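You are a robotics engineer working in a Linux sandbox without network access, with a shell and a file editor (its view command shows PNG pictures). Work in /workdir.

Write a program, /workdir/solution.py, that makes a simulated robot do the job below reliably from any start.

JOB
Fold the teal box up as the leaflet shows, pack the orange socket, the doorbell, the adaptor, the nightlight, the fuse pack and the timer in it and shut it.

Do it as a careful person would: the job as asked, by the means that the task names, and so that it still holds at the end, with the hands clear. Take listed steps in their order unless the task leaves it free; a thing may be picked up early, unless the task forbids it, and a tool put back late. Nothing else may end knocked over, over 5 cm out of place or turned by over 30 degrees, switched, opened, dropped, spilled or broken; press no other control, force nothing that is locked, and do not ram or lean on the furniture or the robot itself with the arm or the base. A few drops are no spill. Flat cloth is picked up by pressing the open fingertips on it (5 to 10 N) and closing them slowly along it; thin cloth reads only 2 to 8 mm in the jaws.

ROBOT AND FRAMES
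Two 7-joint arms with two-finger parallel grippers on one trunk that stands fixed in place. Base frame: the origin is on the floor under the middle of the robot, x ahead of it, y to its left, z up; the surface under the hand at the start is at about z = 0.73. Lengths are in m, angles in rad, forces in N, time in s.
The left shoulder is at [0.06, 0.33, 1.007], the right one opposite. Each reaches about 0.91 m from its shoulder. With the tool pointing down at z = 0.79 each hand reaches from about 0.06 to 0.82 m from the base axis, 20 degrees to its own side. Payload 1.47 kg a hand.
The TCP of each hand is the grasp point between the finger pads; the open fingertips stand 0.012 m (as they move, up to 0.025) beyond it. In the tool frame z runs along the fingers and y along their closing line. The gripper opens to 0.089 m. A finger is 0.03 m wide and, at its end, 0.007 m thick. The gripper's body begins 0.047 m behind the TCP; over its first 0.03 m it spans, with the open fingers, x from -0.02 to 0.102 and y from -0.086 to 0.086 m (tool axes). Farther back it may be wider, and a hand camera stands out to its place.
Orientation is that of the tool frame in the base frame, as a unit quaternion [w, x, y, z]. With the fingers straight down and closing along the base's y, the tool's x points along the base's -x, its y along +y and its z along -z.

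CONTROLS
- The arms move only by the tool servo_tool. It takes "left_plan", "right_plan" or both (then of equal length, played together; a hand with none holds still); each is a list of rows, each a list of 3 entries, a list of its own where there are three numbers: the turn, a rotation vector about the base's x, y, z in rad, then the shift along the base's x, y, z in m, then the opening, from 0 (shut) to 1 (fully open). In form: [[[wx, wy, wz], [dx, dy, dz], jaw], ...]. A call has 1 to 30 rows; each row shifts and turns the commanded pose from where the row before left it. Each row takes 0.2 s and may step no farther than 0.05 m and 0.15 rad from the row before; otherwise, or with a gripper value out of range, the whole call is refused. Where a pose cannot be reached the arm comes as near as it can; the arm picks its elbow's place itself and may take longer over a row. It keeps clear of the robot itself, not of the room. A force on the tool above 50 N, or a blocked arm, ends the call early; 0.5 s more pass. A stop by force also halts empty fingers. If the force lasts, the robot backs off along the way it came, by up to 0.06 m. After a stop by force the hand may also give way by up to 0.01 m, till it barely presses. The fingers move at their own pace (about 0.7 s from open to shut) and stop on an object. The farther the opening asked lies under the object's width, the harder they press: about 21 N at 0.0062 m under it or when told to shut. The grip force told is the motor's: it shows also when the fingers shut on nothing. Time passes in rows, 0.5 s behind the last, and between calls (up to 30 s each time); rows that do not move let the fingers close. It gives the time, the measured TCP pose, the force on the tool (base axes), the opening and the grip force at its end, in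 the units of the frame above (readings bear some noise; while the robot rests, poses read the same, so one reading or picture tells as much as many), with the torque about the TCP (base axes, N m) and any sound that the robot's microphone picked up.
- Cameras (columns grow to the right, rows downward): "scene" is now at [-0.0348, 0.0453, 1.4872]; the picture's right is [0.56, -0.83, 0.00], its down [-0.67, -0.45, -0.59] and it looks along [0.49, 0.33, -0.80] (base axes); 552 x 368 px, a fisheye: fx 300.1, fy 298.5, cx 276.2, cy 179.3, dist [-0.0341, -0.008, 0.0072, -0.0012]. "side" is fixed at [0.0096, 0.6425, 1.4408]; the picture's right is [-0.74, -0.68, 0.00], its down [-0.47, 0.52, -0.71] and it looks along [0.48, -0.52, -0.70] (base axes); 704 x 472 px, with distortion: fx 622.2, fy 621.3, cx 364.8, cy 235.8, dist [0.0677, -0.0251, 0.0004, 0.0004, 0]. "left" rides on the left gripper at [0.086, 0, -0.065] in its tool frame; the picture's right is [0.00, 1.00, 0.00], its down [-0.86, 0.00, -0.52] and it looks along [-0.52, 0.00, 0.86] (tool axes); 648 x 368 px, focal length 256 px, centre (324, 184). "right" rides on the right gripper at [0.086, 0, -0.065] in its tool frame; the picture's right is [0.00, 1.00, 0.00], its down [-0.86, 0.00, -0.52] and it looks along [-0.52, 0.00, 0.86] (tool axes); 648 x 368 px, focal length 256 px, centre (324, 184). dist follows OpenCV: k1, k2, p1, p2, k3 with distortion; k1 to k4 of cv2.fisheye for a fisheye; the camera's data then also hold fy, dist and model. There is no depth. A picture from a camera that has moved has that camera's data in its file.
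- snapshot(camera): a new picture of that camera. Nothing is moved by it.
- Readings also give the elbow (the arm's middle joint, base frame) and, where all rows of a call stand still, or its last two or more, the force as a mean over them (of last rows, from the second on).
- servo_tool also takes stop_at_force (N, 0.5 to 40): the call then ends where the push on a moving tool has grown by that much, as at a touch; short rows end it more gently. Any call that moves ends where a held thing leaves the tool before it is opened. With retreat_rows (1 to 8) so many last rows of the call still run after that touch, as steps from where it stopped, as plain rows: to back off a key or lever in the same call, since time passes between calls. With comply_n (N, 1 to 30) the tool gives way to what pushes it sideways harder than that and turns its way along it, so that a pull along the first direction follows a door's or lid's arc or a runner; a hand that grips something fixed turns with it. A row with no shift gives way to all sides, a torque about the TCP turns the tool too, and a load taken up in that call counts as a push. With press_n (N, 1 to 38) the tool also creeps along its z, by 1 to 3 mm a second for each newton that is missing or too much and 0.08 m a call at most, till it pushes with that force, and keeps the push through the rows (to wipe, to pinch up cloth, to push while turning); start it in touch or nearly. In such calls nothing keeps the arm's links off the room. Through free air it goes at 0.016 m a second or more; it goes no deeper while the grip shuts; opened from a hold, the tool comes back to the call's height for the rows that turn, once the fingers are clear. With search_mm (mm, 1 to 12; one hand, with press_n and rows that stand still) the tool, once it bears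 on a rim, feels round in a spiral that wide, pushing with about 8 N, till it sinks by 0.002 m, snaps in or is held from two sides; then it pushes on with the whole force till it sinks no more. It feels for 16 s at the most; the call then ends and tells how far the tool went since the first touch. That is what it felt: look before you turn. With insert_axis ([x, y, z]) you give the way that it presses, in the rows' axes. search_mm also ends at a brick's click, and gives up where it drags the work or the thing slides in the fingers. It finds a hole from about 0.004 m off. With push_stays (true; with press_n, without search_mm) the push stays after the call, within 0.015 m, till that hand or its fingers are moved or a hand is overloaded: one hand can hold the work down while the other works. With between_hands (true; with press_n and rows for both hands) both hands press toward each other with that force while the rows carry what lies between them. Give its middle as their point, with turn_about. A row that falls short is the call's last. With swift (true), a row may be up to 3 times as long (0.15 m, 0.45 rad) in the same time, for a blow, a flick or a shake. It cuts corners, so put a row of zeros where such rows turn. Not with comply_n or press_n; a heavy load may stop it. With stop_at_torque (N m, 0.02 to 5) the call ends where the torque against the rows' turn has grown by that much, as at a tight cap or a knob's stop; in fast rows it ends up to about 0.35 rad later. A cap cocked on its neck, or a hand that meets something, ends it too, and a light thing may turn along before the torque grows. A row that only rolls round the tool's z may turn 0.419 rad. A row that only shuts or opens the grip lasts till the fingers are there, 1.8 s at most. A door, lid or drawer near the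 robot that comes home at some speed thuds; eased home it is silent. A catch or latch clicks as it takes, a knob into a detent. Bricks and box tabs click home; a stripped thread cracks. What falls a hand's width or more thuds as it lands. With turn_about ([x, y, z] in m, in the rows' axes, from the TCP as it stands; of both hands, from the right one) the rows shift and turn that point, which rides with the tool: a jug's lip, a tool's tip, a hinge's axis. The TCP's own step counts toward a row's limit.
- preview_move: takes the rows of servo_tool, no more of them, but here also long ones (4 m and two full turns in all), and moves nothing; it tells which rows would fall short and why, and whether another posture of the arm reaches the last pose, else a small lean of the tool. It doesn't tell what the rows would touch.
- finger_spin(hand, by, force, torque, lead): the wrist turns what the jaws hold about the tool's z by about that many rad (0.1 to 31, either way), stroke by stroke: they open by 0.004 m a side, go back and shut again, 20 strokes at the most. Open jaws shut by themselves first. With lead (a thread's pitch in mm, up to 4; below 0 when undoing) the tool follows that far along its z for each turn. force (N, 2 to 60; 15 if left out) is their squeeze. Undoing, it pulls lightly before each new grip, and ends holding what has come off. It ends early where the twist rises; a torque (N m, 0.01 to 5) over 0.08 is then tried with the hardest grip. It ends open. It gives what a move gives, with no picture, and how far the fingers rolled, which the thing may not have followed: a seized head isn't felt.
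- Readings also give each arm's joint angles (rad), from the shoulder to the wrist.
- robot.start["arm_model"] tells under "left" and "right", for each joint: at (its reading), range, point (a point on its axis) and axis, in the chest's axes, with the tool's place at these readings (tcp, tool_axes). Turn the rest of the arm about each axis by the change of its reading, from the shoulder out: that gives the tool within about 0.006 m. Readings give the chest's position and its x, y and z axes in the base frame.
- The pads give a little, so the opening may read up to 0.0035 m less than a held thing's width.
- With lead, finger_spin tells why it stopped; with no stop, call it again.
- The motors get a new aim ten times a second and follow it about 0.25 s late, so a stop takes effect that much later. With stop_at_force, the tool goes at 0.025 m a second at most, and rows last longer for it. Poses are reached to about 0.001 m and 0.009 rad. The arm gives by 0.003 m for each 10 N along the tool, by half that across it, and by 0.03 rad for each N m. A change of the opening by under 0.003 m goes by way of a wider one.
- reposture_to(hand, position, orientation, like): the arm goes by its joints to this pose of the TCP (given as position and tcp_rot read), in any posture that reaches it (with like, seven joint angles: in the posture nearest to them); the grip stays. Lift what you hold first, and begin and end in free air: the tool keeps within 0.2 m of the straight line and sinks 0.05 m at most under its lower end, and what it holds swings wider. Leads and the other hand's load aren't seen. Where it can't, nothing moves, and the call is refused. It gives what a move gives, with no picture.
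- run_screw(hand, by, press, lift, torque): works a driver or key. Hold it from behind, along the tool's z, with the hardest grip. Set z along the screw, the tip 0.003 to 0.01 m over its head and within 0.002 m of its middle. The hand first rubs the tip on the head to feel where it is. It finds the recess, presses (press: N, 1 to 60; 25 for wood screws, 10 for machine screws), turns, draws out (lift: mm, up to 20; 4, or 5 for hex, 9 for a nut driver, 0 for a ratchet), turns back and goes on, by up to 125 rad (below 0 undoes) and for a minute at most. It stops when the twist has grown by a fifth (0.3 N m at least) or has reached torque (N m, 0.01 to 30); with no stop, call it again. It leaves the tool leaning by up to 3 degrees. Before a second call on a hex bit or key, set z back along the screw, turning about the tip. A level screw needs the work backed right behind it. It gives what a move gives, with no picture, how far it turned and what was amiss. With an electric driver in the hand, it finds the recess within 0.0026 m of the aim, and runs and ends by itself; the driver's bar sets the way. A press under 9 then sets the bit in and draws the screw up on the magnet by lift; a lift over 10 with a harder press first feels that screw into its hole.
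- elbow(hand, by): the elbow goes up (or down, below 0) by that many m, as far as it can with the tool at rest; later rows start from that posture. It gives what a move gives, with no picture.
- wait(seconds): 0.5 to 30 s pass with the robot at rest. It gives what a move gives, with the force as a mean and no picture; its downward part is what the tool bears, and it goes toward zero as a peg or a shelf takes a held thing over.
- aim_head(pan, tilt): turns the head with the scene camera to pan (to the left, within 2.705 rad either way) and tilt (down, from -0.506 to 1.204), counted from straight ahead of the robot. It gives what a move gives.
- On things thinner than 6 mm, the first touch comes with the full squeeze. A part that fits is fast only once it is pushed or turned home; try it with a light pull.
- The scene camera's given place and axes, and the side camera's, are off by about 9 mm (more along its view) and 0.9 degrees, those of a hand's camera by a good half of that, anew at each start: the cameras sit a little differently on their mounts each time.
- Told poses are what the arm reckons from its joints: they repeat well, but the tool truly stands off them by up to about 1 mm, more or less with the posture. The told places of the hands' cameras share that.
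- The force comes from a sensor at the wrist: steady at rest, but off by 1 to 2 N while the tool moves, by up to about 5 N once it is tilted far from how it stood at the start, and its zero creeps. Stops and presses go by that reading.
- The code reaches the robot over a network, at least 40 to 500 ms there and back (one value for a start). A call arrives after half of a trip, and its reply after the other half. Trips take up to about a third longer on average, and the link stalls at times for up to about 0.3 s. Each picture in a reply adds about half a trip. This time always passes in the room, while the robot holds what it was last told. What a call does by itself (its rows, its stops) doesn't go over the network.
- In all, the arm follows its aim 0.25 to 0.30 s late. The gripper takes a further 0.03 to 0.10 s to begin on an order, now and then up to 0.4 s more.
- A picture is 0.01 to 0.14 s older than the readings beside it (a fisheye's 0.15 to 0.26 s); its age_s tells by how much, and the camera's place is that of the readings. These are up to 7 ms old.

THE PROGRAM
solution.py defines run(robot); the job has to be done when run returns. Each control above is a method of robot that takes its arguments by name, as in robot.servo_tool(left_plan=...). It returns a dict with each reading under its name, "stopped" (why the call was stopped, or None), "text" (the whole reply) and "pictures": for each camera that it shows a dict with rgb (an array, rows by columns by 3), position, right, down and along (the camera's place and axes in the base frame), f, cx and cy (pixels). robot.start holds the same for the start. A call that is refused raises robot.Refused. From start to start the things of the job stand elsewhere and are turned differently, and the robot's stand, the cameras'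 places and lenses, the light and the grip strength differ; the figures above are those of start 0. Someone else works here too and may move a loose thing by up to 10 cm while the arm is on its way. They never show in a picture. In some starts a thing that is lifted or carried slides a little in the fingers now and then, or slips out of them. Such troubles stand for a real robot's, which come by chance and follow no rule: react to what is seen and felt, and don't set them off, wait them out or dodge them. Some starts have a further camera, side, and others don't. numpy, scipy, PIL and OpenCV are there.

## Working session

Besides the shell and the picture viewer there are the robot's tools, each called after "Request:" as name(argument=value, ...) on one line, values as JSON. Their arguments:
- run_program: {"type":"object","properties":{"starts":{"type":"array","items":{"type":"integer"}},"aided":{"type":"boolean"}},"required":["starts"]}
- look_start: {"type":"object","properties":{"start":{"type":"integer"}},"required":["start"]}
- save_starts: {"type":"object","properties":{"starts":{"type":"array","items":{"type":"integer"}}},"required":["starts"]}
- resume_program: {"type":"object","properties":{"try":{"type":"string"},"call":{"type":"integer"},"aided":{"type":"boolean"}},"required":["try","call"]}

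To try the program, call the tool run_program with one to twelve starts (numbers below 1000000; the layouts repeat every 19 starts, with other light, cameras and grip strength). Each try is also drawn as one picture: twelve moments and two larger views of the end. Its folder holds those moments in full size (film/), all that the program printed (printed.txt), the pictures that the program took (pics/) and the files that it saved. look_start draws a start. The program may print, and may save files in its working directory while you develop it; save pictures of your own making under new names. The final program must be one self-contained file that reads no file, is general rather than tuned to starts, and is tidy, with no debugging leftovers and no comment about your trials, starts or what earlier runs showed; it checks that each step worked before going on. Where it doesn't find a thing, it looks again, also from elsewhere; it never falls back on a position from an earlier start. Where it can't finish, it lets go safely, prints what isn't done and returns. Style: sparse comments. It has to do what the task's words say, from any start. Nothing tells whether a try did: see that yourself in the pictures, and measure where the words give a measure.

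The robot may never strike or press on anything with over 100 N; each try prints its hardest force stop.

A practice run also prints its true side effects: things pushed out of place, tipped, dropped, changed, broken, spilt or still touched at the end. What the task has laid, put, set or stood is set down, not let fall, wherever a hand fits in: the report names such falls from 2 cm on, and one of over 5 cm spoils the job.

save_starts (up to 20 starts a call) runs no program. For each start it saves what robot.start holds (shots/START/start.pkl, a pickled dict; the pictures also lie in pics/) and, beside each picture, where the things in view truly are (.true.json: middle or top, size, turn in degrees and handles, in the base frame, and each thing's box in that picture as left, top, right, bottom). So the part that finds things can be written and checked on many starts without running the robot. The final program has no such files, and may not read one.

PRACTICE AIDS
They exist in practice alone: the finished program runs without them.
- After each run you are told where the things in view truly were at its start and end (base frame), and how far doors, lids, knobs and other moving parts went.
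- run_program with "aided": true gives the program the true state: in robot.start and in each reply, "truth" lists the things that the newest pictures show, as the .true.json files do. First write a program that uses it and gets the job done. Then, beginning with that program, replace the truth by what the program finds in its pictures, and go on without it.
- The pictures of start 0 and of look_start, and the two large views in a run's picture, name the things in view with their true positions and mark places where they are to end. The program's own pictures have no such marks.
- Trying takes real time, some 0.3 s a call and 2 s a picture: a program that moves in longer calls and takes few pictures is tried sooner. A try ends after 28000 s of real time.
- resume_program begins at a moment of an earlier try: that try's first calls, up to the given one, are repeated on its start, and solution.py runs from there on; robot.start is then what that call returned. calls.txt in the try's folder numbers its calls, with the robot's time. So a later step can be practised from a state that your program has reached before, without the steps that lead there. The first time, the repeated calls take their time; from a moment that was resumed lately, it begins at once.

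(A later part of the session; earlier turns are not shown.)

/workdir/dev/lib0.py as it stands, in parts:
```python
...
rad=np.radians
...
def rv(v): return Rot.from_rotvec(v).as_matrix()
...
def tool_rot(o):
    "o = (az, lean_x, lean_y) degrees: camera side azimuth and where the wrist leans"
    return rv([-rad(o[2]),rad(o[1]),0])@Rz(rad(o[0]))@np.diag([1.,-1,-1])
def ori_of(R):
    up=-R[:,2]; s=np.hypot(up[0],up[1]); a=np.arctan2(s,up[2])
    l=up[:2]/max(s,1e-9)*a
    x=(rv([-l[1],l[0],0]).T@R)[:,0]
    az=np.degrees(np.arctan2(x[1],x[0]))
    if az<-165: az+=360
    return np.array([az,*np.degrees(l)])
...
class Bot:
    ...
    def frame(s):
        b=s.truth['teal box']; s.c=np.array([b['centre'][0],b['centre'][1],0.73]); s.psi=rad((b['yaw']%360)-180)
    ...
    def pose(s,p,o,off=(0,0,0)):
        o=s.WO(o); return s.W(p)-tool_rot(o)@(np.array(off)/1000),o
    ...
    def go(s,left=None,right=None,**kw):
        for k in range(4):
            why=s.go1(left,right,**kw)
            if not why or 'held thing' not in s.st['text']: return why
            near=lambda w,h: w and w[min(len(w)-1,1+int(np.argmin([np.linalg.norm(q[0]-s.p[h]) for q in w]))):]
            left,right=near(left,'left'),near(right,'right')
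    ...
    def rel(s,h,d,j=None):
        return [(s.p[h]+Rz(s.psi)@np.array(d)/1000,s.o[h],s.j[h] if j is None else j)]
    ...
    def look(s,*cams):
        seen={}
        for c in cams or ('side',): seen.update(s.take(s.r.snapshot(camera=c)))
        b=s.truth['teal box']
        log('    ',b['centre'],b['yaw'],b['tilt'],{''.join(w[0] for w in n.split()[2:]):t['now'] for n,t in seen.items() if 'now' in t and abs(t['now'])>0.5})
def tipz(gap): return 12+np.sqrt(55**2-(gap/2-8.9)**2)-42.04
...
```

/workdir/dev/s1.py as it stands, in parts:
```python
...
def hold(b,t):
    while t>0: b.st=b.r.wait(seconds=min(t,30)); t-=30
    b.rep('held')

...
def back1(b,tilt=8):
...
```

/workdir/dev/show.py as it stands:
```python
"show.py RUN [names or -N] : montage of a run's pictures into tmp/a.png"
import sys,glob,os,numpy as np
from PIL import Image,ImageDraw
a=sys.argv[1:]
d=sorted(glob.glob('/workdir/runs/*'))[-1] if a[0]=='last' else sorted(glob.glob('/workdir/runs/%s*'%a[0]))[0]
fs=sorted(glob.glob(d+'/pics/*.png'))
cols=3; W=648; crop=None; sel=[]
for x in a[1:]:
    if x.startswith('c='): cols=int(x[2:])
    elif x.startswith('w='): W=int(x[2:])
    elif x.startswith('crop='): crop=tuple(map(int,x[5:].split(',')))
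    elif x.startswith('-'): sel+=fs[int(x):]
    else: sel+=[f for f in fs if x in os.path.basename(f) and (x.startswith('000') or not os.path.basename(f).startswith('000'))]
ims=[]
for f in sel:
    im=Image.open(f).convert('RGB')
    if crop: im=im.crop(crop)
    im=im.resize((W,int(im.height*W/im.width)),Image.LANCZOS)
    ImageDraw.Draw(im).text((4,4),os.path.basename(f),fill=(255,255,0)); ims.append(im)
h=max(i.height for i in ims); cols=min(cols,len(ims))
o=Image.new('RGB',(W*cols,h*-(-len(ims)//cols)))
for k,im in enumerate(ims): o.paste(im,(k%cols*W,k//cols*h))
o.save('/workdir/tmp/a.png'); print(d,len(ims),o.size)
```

View /workdir/tmp/a.png

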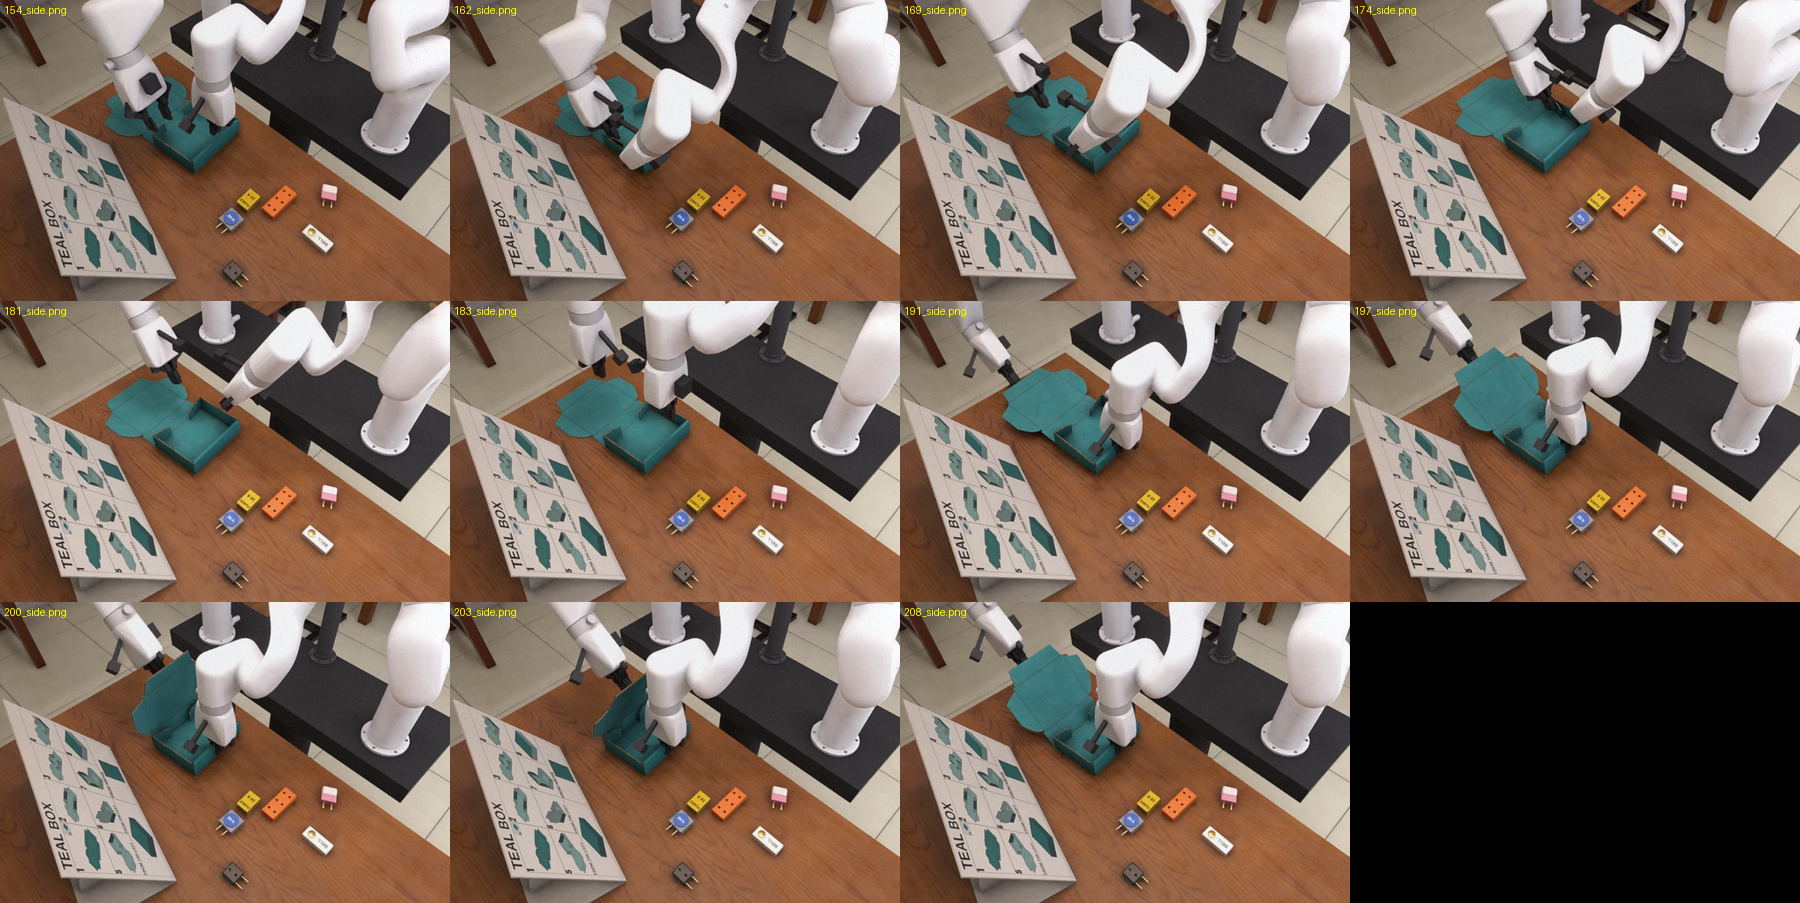

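```bash
cd /workdir
tail -2 runs/025_start9/calls.txt
cat >> dev/s1.py <<'E'

def d_(e): return np.array([-np.cos(rad(e)),np.sin(rad(e))])
def chain(e1,e2,s=138): return np.array([-74,1.5])+49*d_(e1)+s*d_(e2)
def flap1(b,U=0):
    P=b.pose; tipc=(0,0,25)
    def grip(e1,e2,f,r,gap,j=None):
        return (*P((U,*(chain(e1,e2)+r*d_(e2+f))),(0,0,e2+f-90),(0,0,tipz(gap))),gap/88.8 if j is None else j)
    b.go(right=[(*P((U,-290,170),(0,0,-40),tipc),0),grip(44,51,1,70,70)],rest=3,tag='over')
    b.go(right=[grip(44,51,1,10,70)],step=0.02)
    b.look('right','side')
    b.go(right=[grip(44,51,1,10,g) for g in (60,50,40,30,20,10,0)],rest=2,tag='pinch')
    b.look('right')
    b.go(right=[grip(np.interp(f,[0,115],[44,33]),np.interp(f,[0,115],[52,46]),f,10,0) for f in range(5,116,5)],tag='roll')
    b.look('right','side')
    hold(b,5)
    b.go(right=[grip(np.interp(f,[60,115],[42,33]),np.interp(f,[60,115],[52,46]),f,10,0) for f in range(110,59,-5)],tag='unroll')
    b.go(right=[grip(42,52,60,10,30)],rest=3)
    b.go(right=[grip(42,52,60,70,30)],rest=1)
    b.look('right','side')
E
cat > dev/e1.py <<'E'
def run(robot):
    b=Bot(robot); b.look('side'); b.frame(); P=b.pose; U=0; tipc=(0,0,25); h='left'
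    b.go(left=b.rel('left',(0,0,0),0.4),rest=3)
    b.go(left=[(*P((-30,71.5,22),(0,-30,0),tipc),0.4)])
    b.go(left=b.rel('left',(0,0,0),0),rest=2,tag='pinch')
    flap1(b)
E
cat dev/lib0.py dev/s1.py dev/e1.py > solution.py
```

```text
173 417.7 s snapshot
174 417.9 s snapshot
```

Request:
resume_program(try="025_start9", call=174, aided=true)

```text
start 9: the program ran to its end; ended at 448 s after 19 calls; force stops 0; side effects: pk box front is still touched; pk box inner is still touched; picture: runs/026_start9/film.png
truly, at the start (base frame, m): teal box middle [0.422, -0.035, 0.731], turned -175.0 degrees; orange socket middle [0.419, 0.262, 0.74], turned -180.0 degrees; teal box inside top [0.422, -0.037, 0.733], turned -175.0 degrees; doorbell middle [0.429, 0.384, 0.74], turned -91.0 degrees; adaptor middle [0.618, 0.311, 0.74], turned -179.0 degrees; nightlight middle [0.321, 0.336, 0.74], turned 120.0 degrees; fuse pack middle [0.469, 0.206, 0.74], turned -88.0 degrees; timer middle [0.543, 0.212, 0.74], turned 88.0 degrees; teal box left side middle [0.538, -0.025, 0.731], turned to 0.0 degrees (shut 90.0, open 0.0); teal box front wall middle [0.413, 0.063, 0.731], turned to -0.0 degrees (shut 90.0, open 0.0); teal box back wall middle [0.431, -0.133, 0.731], turned to -0.0 degrees (shut 90.0, open 0.0); teal box left front ear middle [0.529, 0.075, 0.731], turned to -0.0 degrees (shut 90.0, open 0.0); teal box left back ear middle [0.546, -0.122, 0.731], turned to 0.0 degrees (shut 90.0, open 0.0); teal box wall top middle [0.411, 0.091, 0.731], turned to -0.0 degrees (shut 90.0, open 0.0); teal box inner wall middle [0.408, 0.118, 0.731], turned to -0.0 degrees (shut 90.0, open 0.0); teal box right side middle [0.306, -0.045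, 0.731], turned to 0.0 degrees (shut 90.0, open 0.0)
truly, at the end (base frame, m): teal box middle [0.421, -0.031, 0.732], turned -174.0 degrees; orange socket middle [0.419, 0.262, 0.74], turned -180.0 degrees; teal box inside top [0.421, -0.033, 0.733], turned -174.0 degrees; doorbell middle [0.429, 0.384, 0.74], turned -91.0 degrees; adaptor middle [0.618, 0.311, 0.74], turned -179.0 degrees; nightlight middle [0.321, 0.336, 0.74], turned 120.0 degrees; fuse pack middle [0.469, 0.206, 0.74], turned -88.0 degrees; timer middle [0.543, 0.212, 0.74], turned 88.0 degrees; teal box wall top middle [0.414, 0.039, 0.781], turned to 82.7 degrees (shut 90.0, open 0.0); teal box inner wall middle [0.414, 0.036, 0.757], turned to 97.7 degrees (shut 90.0, open 0.0); teal box front wall middle [0.413, 0.043, 0.756], turned to 89.6 degrees (shut 90.0, open 0.0); teal box lid flap middle [0.442, -0.22, 0.89], turned to 61.0 degrees (shut 90.0, open 0.0); teal box right side middle [0.33, -0.041, 0.756], turned to 89.6 degrees (shut 90.0, open 0.0); teal box right back ear middle [0.364, -0.104, 0.756], turned to 98.6 degrees (shut 90.0, open 0.0); teal box lid middle [0.438, -0.184, 0.818], turned to 6.7 degrees (shut 90.0, open 0.0); teal box left side middle [0.512, -0.021, 0.756], turned to 89.4 degrees (shut 90.0, open 0.0)
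truly, parts that move: teal box left side turns from 90 (shut) to 0 (open) degrees: 0 at the start, 0 to 89.5 on the way, 89.4 at the end; teal box front wall turns from 90 (shut) to 0 (open) degrees: -0 at the start, -0 to 90.5 on the way, 89.6 at the end; teal box back wall turns from 90 (shut) to 0 (open) degrees: -0 at the start, -0.2 to -0 on the way, -0 at the end; teal box left front ear turns from 90 (shut) to 0 (open) degrees: -0 at the start, -0 to 90 on the way, 89.6 at the end; teal box left back ear turns from 90 (shut) to 0 (open) degrees: 0 at the start, 0 to 162.1 on the way, 97.2 at the end; teal box wall top turns from 90 (shut) to 0 (open) degrees: -0 at the start, -0 to 82.8 on the way, 82.7 at the end; teal box inner wall turns from 90 (shut) to 0 (open) degrees: -0 at the start, -0 to 98.1 on the way, 97.7 at the end; teal box right side turns from 90 (shut) to 0 (open) degrees: 0 at the start, 0 to 89.7 on the way, 89.6 at the end
```

```bash
cd /workdir && dev/L 250 | head -70; python3 dev/show.py last side right c=3 w=560
```

```text
 [0.421, -0.032, 0.732] -174.0 0 {'wt': 82.4, 'iw': 98.1, 'fw': 89.6, 'lf': 1.2, 'lfe': 89.6, 'l': 6.8, 'rs': 89.6, 'ls': 89.4}
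[420.0] |l tcp [-0.8 70.9 42.1] err [-0.1 0. -0.1] F [-0.3 0.4 0.3] gap 35.7 g0
[421.7] |l tcp [-43.3 71.4 43.8] err [-0.8 -0.1 0.1] F [0.5 0.6 0.1] gap 35.7 g0
[423.4] pinch |l tcp [-43.3 71.5 43.9] err [-0.8 0. 0.2] F [-0.1 0.6 0.5] gap 9.6 g21
[425.4] over |r tcp [-0.6 -250.6 213. ] err [-0.6 -0.1 0.6] F [-0.2 0.4 -0.5] gap 69.6 g0
[426.9] |r tcp [-0.2 -213.7 165.4] err [-0.2 -0.2 0.3] F [-0.2 0.3 -0.5] gap 69.6 g0
 [0.421, -0.031, 0.732] -174.0 0 {'lf': 1.2, 'wt': 82.8, 'iw': 97.7, 'fw': 89.6, 'rs': 89.6, 'l': 6.5, 'lfe': 89.6, 'rbe': 98.6}
[430.1] pinch |r tcp [-0.2 -217.2 170.5] err [-0.2 0. 0.7] F [-0.5 0.2 -0.2] gap 3.3 g18
 [0.421, -0.031, 0.732] -174.0 0 {'lf': 1.0, 'wt': 82.8, 'iw': 97.7, 'fw': 89.6, 'rs': 89.6, 'l': 6.5, 'lfe': 89.6, 'rbe': 98.6}
[435.7] roll |r tcp [-0.6 -178. 139. ] err [-0.6 0.6 0.4] F [0.4 0.1 0.9] gap 3.3 g18
 [0.421, -0.031, 0.732] -174.0 0 {'lf': 115.8, 'wt': 82.7, 'iw': 97.7, 'fw': 89.6, 'l': 7.5, 'rs': 89.6}
[441.8] held |l tcp [-43.3 71.5 43.9] err [-0.8 0. 0.2] F [0. 0.1 0.4] gap 9.6 |r tcp [-0.7 -178. 139. ] err [-0.7 0.6 0.4] F [0.6 -0.2 1.1] gap 3.3
[444.8] unroll |r tcp [-0.2 -182.4 175.3] err [-0.2 0.2 0.5] F [-0. -0.4 0.1] gap 3.3 g18
[446.7] |r tcp [-0.1 -182.4 175.3] err [-0.1 0. 0.2] F [0.5 0.2 -0.3] gap 30.0 g0
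[448.0] |r tcp [-0.2 -159.7 231.2] err [-0.2 0.3 0.4] F [0.2 -0.2 0.2] gap 30.0 g0
 [0.421, -0.031, 0.732] -174.0 0 {'wt': 82.7, 'iw': 97.7, 'fw': 89.6, 'lf': 61.0, 'rs': 89.6, 'rbe': 98.6, 'l': 6.7, 'ls': 89.4}
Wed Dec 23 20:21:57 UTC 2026
/workdir/runs/026_start9 9 (1680, 1125)
```

View /workdir/tmp/a.png

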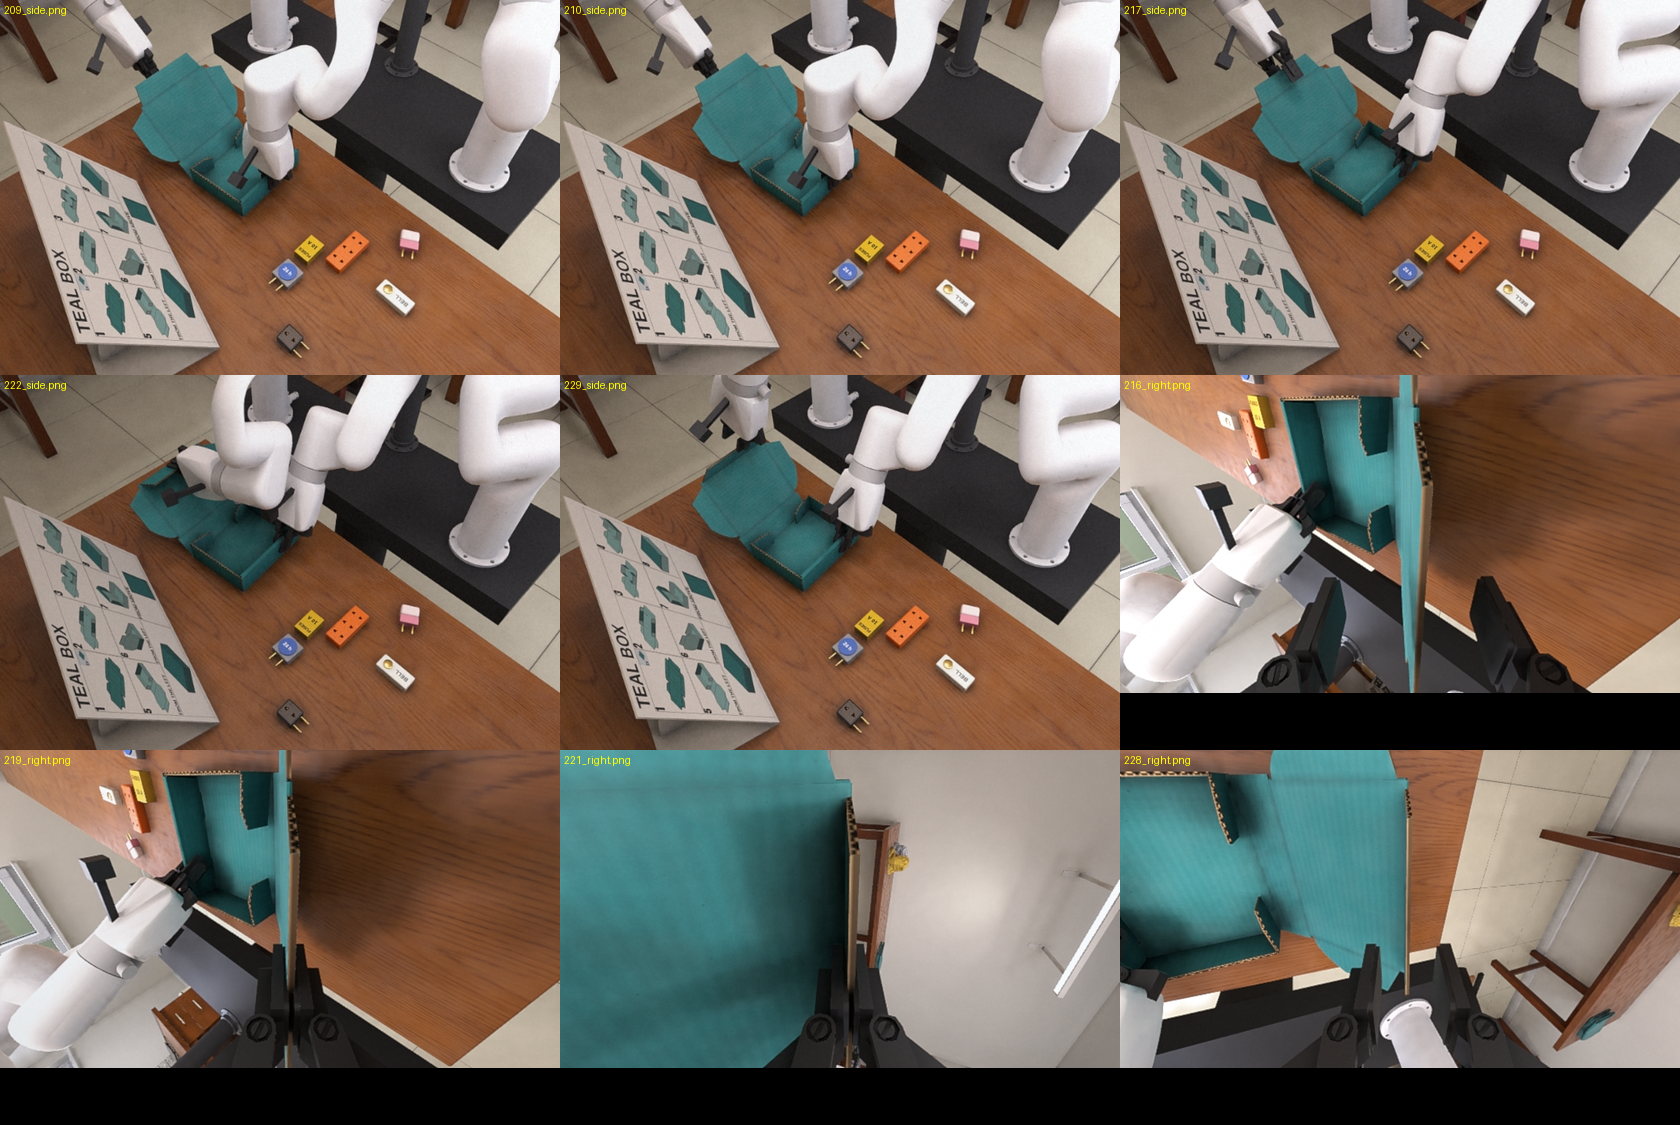

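```bash
cd /workdir && tail -1 runs/026_start9/calls.txt
cat >> dev/s1.py <<'E'

def lidpose(b,U,e1,e2,s,n,gap,lean=0,az=0,j=None):
    "finger tips' middle at (U,s,n) of the lid, tool along the lid, leaning in its plane"
    q=chain(e1,e2,s)+n*d_(e2+90)
    R=rv([-rad(e2-90),0,0])@tool_rot((az,lean,0))
    o=ori_of(R)
    if az<-90 and o[0]>0: o[0]-=360
    return (*b.pose((U,*q),o,(0,0,tipz(gap))),gap/88.8 if j is None else j)
def flap2(b,U=25):
    L=lambda *a,**k:lidpose(b,U,*a,**k)
    b.go(right=[L(44,51,215,6,36),L(44,51,165,6,36)],rest=2,tag='over')
    b.look('right')
    b.go(right=[L(44,51,140,6,36)],step=0.008,tag='140')
    b.look('right')
    b.go(right=[L(44,51,120,6,36)],step=0.008,tag='120')
    b.look('right')
    b.go(right=[L(44,51,95,9,34)],step=0.008,tag='95')
    b.look('right')
    b.go(right=[L(np.interp(e,[51,90],[44,46]),e,95,10,30,lean=(e-51)/2) for e in (60,70,80,90)],tag='up')
    b.look('right')
    b.go(right=[L(46,90,95,g/2-3,g,lean=20) for g in (24,16,8)]+[L(46,90,95,1,6,lean=20,j=0)],rest=2,tag='shut')
    b.look('right','side')
def wing(b,h,su,amax=158,t=15):
    P=b.pose; v0,z=chain(46,90,97)
    def at(a,r=None,back=0,dz=0):
        r=r or np.interp(a,[20,70],[35,30])
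        o=(-90,su*np.interp(a,[0,100],[15,30]),np.interp(a,[30,120],[0,20]))
        d=np.array([su*np.cos(rad(a)),np.sin(rad(a))]); m=np.array([su*np.sin(rad(a)),-np.cos(rad(a))])
        c=np.array([87*su,v0])+r*d+(1.5+back)*m
        return (*P((*c,z+dz),o,(-16*np.tanh(3*np.cos(rad(a))),7*su,24)),0)
    b.go(**{h:[at(0,back=15,dz=110)]},tag='over')
    b.go(**{h:[at(0,back=15)]})
    b.go(**{h:[at(a) for a in range(0,41,8)]},tag='40'); b.look('side',h)
    b.go(**{h:[at(a) for a in range(48,97,8)]},tag='96'); b.look('side',h)
    b.go(**{h:[at(a) for a in range(104,amax,8)]+[at(amax)]},rest=2,tag='max'); b.look('side',h)
    hold(b,t)
    b.go(**{h:[at(a) for a in range(amax,80,-12)]+[at(80,back=15),at(80,back=15,dz=110)]},tag='back'); b.look('side',h)
E
cat > dev/e1.py <<'E'
def run(robot):
    b=Bot(robot); b.look('side'); b.frame(); P=b.pose; U=0; tipc=(0,0,25); h='left'
    b.j['left']=0
    flap2(b)
    b.go(left=b.rel('left',(0,0,0),0.4),rest=3)
    b.go(left=[(*P((-70,71.5,100),(0,-30,0),tipc),0.4),(*P((-130,20,240),(-90,-15,0),tipc),0)])
    b.look('side','left'); b.frame()
    wing(b,'left',-1)
    L=lambda U,*a,**k:lidpose(b,U,46,90,*a,**k)
    b.go(left=[L(-90,230,1,40,lean=-20,az=-180),L(-50,165,1,40,lean=-20,az=-180)],tag='hand over')
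    b.go(left=[L(-25,95,1,40,lean=-20,az=-180)],step=0.02)
    b.go(left=[L(-25,95,1,g,lean=-20,az=-180) for g in (30,20,10,0)],rest=2,tag='shut')
    b.go(right=[L(25,95,1,g,lean=20) for g in (10,20,30)],rest=2)
    b.go(right=[L(55,180,1,30,lean=20),L(100,230,1,30,lean=20)])
    b.look('side','right')
    wing(b,'right',1)
    b.go(left=[L(-25,95,g/2-3,g,lean=-20,az=-180) for g in (10,20,30,40,50)],rest=2,tag='open')
    b.look('side','left')
    b.go(left=[L(-25,120,15,50,lean=-20,az=-180),L(-40,150,10,50,lean=-20,az=-180),L(-60,200,10,50,lean=-20,az=-180)],step=0.015,tag='out')
    b.look('side','left','right')
E
cat dev/lib0.py dev/s1.py dev/e1.py > solution.py
```

```text
193 448.3 s snapshot
```

Request:
resume_program(try="026_start9", call=193, aided=true)

```text
start 9: the program ran to its end; ended at 550 s after 63 calls; force stops 0; side effects: pk box lid is still touched; pk box flap is still touched; picture: runs/027_start9/film.png
truly, at the start (base frame, m): teal box middle [0.422, -0.035, 0.731], turned -175.0 degrees; orange socket middle [0.419, 0.262, 0.74], turned -180.0 degrees; teal box inside top [0.422, -0.037, 0.733], turned -175.0 degrees; doorbell middle [0.429, 0.384, 0.74], turned -91.0 degrees; adaptor middle [0.618, 0.311, 0.74], turned -179.0 degrees; nightlight middle [0.321, 0.336, 0.74], turned 120.0 degrees; fuse pack middle [0.469, 0.206, 0.74], turned -88.0 degrees; timer middle [0.543, 0.212, 0.74], turned 88.0 degrees; teal box left side middle [0.538, -0.025, 0.731], turned to 0.0 degrees (shut 90.0, open 0.0); teal box front wall middle [0.413, 0.063, 0.731], turned to -0.0 degrees (shut 90.0, open 0.0); teal box back wall middle [0.431, -0.133, 0.731], turned to -0.0 degrees (shut 90.0, open 0.0); teal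 box left front ear middle [0.529, 0.075, 0.731], turned to -0.0 degrees (shut 90.0, open 0.0); teal box left back ear middle [0.546, -0.122, 0.731], turned to 0.0 degrees (shut 90.0, open 0.0); teal box wall top middle [0.411, 0.091, 0.731], turned to -0.0 degrees (shut 90.0, open 0.0); teal box inner wall middle [0.408, 0.118, 0.731], turned to -0.0 degrees (shut 90.0, open 0.0); teal box right side middle [0.306, -0.045, 0.731], turned to 0.0 degrees (shut 90.0, open 0.0)
truly, at the end (base frame, m): teal box middle [0.576, -0.142, 0.799], turned 100.0 degrees; orange socket middle [0.419, 0.262, 0.74], turned -180.0 degrees; teal box inside top [0.576, -0.141, 0.801], turned 100.0 degrees; doorbell middle [0.429, 0.384, 0.74], turned -91.0 degrees; adaptor middle [0.618, 0.311, 0.74], turned -179.0 degrees; nightlight middle [0.321, 0.336, 0.74], turned 120.0 degrees; fuse pack middle [0.469, 0.206, 0.74], turned -88.0 degrees; timer middle [0.543, 0.212, 0.74], turned 88.0 degrees; teal box lid flap middle [0.552, -0.099, 0.988], turned to 172.0 degrees (shut 90.0, open 0.0); teal box lid middle [0.529, -0.114, 0.947], turned to 42.6 degrees (shut 90.0, open 0.0); teal box left lid wing middle [0.549, -0.214, 0.974], turned to 0.1 degrees (shut 90.0, open 0.0); teal box right lid wing middle [0.51, -0.012, 0.926], turned to -7.4 degrees (shut 90.0, open 0.0); teal box back wall middle [0.508, -0.138, 0.864], turned to 39.2 degrees (shut 90.0, open 0.0); teal box left back ear middle [0.545, -0.197, 0.873], turned to 95.9 degrees (shut 90.0, open 0.0); teal box right back ear middle [0.523, -0.073, 0.842], turned to 97.6 degrees (shut 90.0, open 0.0); teal box left side middle [0.606, -0.222, 0.841], turned to 89.2 degrees (shut 90.0, open 0.0)
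truly, parts that move: teal box left side turns from 90 (shut) to 0 (open) degrees: 0 at the start, 0 to 89.4 on the way, 89.2 at the end; teal box front wall turns from 90 (shut) to 0 (open) degrees: -0 at the start, -0 to 90.5 on the way, 89.5 at the end; teal box back wall turns from 90 (shut) to 0 (open) degrees: -0 at the start, -0 to 74.8 on the way, 39.2 at the end; teal box left front ear turns from 90 (shut) to 0 (open) degrees: -0 at the start, -0 to 89.6 on the way, 89.6 at the end; teal box left back ear turns from 90 (shut) to 0 (open) degrees: 0 at the start, 0 to 96.6 on the way, 95.9 at the end; teal box wall top turns from 90 (shut) to 0 (open) degrees: -0 at the start, -0 to 82.8 on the way, 82.4 at the end; teal box inner wall turns from 90 (shut) to 0 (open) degrees: -0 at the start, -0 to 98.1 on the way, 96.7 at the end; teal box right side turns from 90 (shut) to 0 (open) degrees: 0 at the start, 0 to 89.6 on the way, 89.4 at the end
```

```bash
cd /workdir && dev/L 250 | head -70; python3 dev/show.py last side c=4 w=470 crop=40,0,520,360
```

```text
 [0.421, -0.031, 0.732] -174.0 0 {'wt': 82.7, 'iw': 97.7, 'fw': 89.6, 'lf': 61.0, 'rs': 89.6, 'lfe': 89.6, 'rbe': 98.6, 'l': 6.7}
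[451.7] over |r tcp [24.6 -223.5 186.3] err [-0.4 0.2 -0.1] F [0.3 0.2 -0.5] gap 36.0 g0
 [0.421, -0.031, 0.732] -174.0 0 {'wt': 82.7, 'iw': 97.7, 'fw': 89.6, 'lf': 61.0, 'rs': 89.6, 'l': 6.6, 'rbe': 98.6}
[453.6] 140 |r tcp [25.4 -208.2 167.3] err [0.4 -0.3 0.4] F [-0.6 -0.5 0.5] gap 36.0 g0
 [0.421, -0.031, 0.732] -174.0 0 {'lf': 89.6, 'wt': 82.7, 'iw': 97.8, 'fw': 89.8, 'rs': 89.6, 'l': 7.2, 'rbe': 98.6}
[455.2] 120 |r tcp [25.2 -196.3 152. ] err [0.2 -1. 0.6] F [0.1 -1.6 1.9] gap 36.0 g0
 [0.421, -0.03, 0.732] -174.0 0 {'lf': 122.2, 'wt': 82.7, 'iw': 97.8, 'fw': 89.9, 'l': 9.1, 'rs': 89.5, 'rbe': 98.6}
[457.1] 95 |r tcp [24.7 -177.2 134.1] err [-0.3 0.2 0.1] F [-0.3 -0.6 0.6] gap 35.7 g2
 [0.421, -0.031, 0.732] -174.0 0 {'lf': 125.4, 'wt': 82.7, 'iw': 97.8, 'fw': 89.6, 'l': 8.1, 'rs': 89.5}
[459.9] up |r tcp [33.3 -98.4 155.3] err [0. 0. 0.] F [-0.5 0.4 -0.9] gap 30.3 g2 || stopped in row 9 (right hand): the held thing left the tool; the commanded pose is now the measured one
[461.0] up |r tcp [33.1 -97.3 155.4] err [-0.1 0.7 0.4] F [-0.2 0. -0.3] gap 30.3 g2
 [0.422, -0.03, 0.732] -173.0 0 {'lf': 142.0, 'wt': 82.7, 'iw': 97.8, 'fw': 89.7, 'l': 12.3, 'rs': 89.5, 'bw': 68.5}
[463.5] shut |r tcp [32.6 -105.8 154.1] err [-0.8 1.2 -0.8] F [-1.5 3. -0.5] gap 11.1 g19
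 [0.422, -0.033, 0.734] -173.0 1 {'lf': 172.0, 'wt': 82.8, 'iw': 97.7, 'l': 18.5, 'fw': 90.5, 'rs': 89.5, 'bw': 63.5}
[465.8] |l tcp [-43.4 71. 43.3] err [-0. 0.5 -0.6] F [0.3 -0.4 -0.1] gap 35.7 g0
[470.1] |l tcp [-135.6 20.4 264.2] err [0.9 0.4 0.1] F [-0.1 0.4 -0.1] gap 0.0 g17
 [0.422, -0.051, 0.734] -174.0 1 {'lf': 172.0, 'l': 14.2, 'bw': 74.0, 'lbe': 96.6, 'rbe': 98.2, 'ls': 89.4}
 SHORT ['left hand out of reach, approached as far as the arm can: row 4 (row 4: the arm would meet the other arm; short by 0.024 m and 0.0 rad)']
[471.9] over |l tcp [-133.7 -80.5 265.3] err [1.2 60. 0.2] F [-0.2 0.4 0.1] gap 0.0 g17
[473.4] |l tcp [-133.9 -82.8 161.5] err [1.1 57.7 6.4] F [0.1 1.1 10.2] gap 0.0 g18
[475.5] 40 |l tcp [-127.5 -43. 154.1] err [1. 59.8 -0.1] F [0.1 0.5 -0.2] gap 0.0 g17
 [0.438, -0.031, 0.739] -174.0 5 {'lf': 172.0, 'l': 39.2, 'bw': 49.7, 'lbe': 96.5, 'rbe': 98.0, 'rs': 89.5}
[478.2] 96 |l tcp [-101.7 -7.6 149. ] err [1.1 60.4 -0.3] F [0.3 0.5 0.1] gap 0.0 g16
 [0.438, -0.031, 0.739] -174.0 5 {'lf': 172.0, 'l': 39.2, 'rs': 89.5, 'bw': 49.7, 'lbe': 96.5, 'rbe': 98.0}
[481.2] max |l tcp [-75.4 -13.4 144.1] err [0.8 59.9 -0.4] F [0.3 0.6 -0. ] gap 0.0 g17
 [0.437, -0.031, 0.739] -174.0 5 {'lf': 172.0, 'l': 39.1, 'rs': 89.5, 'rbe': 98.0, 'bw': 49.8, 'lbe': 96.5}
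[497.3] held |l tcp [-75.3 -13.4 144.1] err [0.9 59.8 -0.4] F [0. 0.7 0.1] gap 0.0 |r tcp [34.4 -86.6 155.3] err [-0.1 0.5 0.4] F [0.3 -0. 1.2] gap 8.4
[500.4] back |l tcp [-125.3 -25.2 263.5] err [0.5 59.5 0.5] F [0.3 0.8 0.3] gap 0.0 g17
 [0.437, -0.031, 0.739] -174.0 5 {'lf': 172.0, 'l': 38.6, 'bw': 50.3, 'lbe': 96.5, 'rbe': 98.0, 'ls': 89.3}
[504.6] hand over |l tcp [-56.9 -46.9 223.3] err [1.2 60.1 -0.8] F [-0.2 0.7 -0.3] gap 39.9 g0
[506.3] |l tcp [-32.7 -48.8 156.3] err [0.5 58.3 2.2] F [-1.7 2. 4.7] gap 39.9 g0
[509.0] shut |l tcp [-32.1 -46.7 154. ] err [1.2 60.3 -0.5] F [-0.2 0.4 0.1] gap 0.0 g15
[511.1] |r tcp [33.4 -106.5 155.4] err [-0.1 0.6 0.5] F [-0. 0.3 -0.3] gap 30.9 g1
[513.0] |r tcp [108.6 -107.1 290.1] err [0.2 -0.1 0.2] F [0.1 -0. -1.2] gap 31.2 g1
 [0.537, -0.092, 0.803] -173.0 39 {'lf': 135.7, 'l': 14.0, 'rbe': 98.0, 'rs': 89.4, 'bw': 39.0, 'lbe': 96.4}
[516.6] over |r tcp [135.2 -139.8 265. ] err [0.3 0.7 -0.1] F [-0.1 0.3 -0.8] gap 8.7 g21
[518.1] |r tcp [134.9 -140.9 155.3] err [-0.1 -0.4 0.2] F [-0.5 0.2 1.3] gap 8.7 g21
[520.2] 40 |r tcp [128.9 -102.1 154.8] err [0.4 0.6 0.6] F [0.4 -0. 1.8] gap 8.7 g21
 [0.618, -0.124, 0.758] 99.0 13 {'lf': 172.0, 'l': 78.0, 'lbe': 96.0, 'bw': 47.9, 'ls': 89.3, 'wt': 82.4, 'rlw': -7.4}
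[522.9] 96 |r tcp [103.5 -67.9 150. ] err [0.7 0.1 0.7] F [1.1 -0.9 2.7] gap 8.4 g21
 [0.588, -0.104, 0.776] 101.0 22 {'lf': 172.0, 'l': 95.5, 'lbe': 95.9, 'ls': 89.3, 'wt': 82.4, 'bw': 38.8, 'rbe': 97.7}
[526.3] max |r tcp [76.7 -72.5 144.8] err [0.6 0.7 0.3] F [0.2 1.1 1.3] gap 8.7 g20
 [0.557, -0.11, 0.795] 103.0 34 {'lf': 172.0, 'l': 108.6, 'wt': 82.4, 'ls': 89.3, 'lbe': 95.9, 'iw': 96.7, 'fw': 89.5}
[542.3] held |l tcp [-32.4 -47.2 153.9] err [0.9 59.9 -0.6] F [-0.2 0.7 0.3] gap 0.0 |r tcp [76.7 -72.6 144.8] err [0.6 0.6 0.3] F [0.2 0.3 1.7] gap 8.7
[545.4] back |r tcp [125.9 -84.1 262.6] err [0. 0.6 -0.4] F [0.3 -0.2 -1.3] gap 8.7 g21
 [0.576, -0.142, 0.799] 100.0 38 {'lf': 172.0, 'l': 42.6, 'bw': 39.2, 'rlw': -7.4, 'rbe': 97.6, 'lbe': 95.9, 'ls': 89.2}
[547.9] open |l tcp [-31.3 -26.1 152.8] err [1.4 60. -0.1] F [-0.2 0.5 0.2] gap 49.5 g0
 [0.576, -0.142, 0.799] 100.0 38 {'lf': 172.0, 'l': 42.6, 'bw': 39.2, 'rbe': 97.6, 'rlw': -7.4, 'lbe': 95.9, 'ls': 89.2}
 SHORT ['left hand out of reach, approached as far as the arm can: row 4 (row 4: the arm would meet the other arm; short by 0.011 m and 0.0 rad)']
[549.7] out |l tcp [-36.4 -34.9 186.5] err [31.3 63.2 -71.4] F [-0.3 0.5 0.3] gap 49.5 g0
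 [0.576, -0.142, 0.799] 100.0 38 {'lf': 172.0, 'l': 42.6, 'rlw': -7.4, 'bw': 39.2, 'lbe': 95.9, 'rbe': 97.6, 'ls': 89.2}
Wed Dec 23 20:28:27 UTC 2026
/workdir/runs/027_start9 15 (1880, 1408)
```

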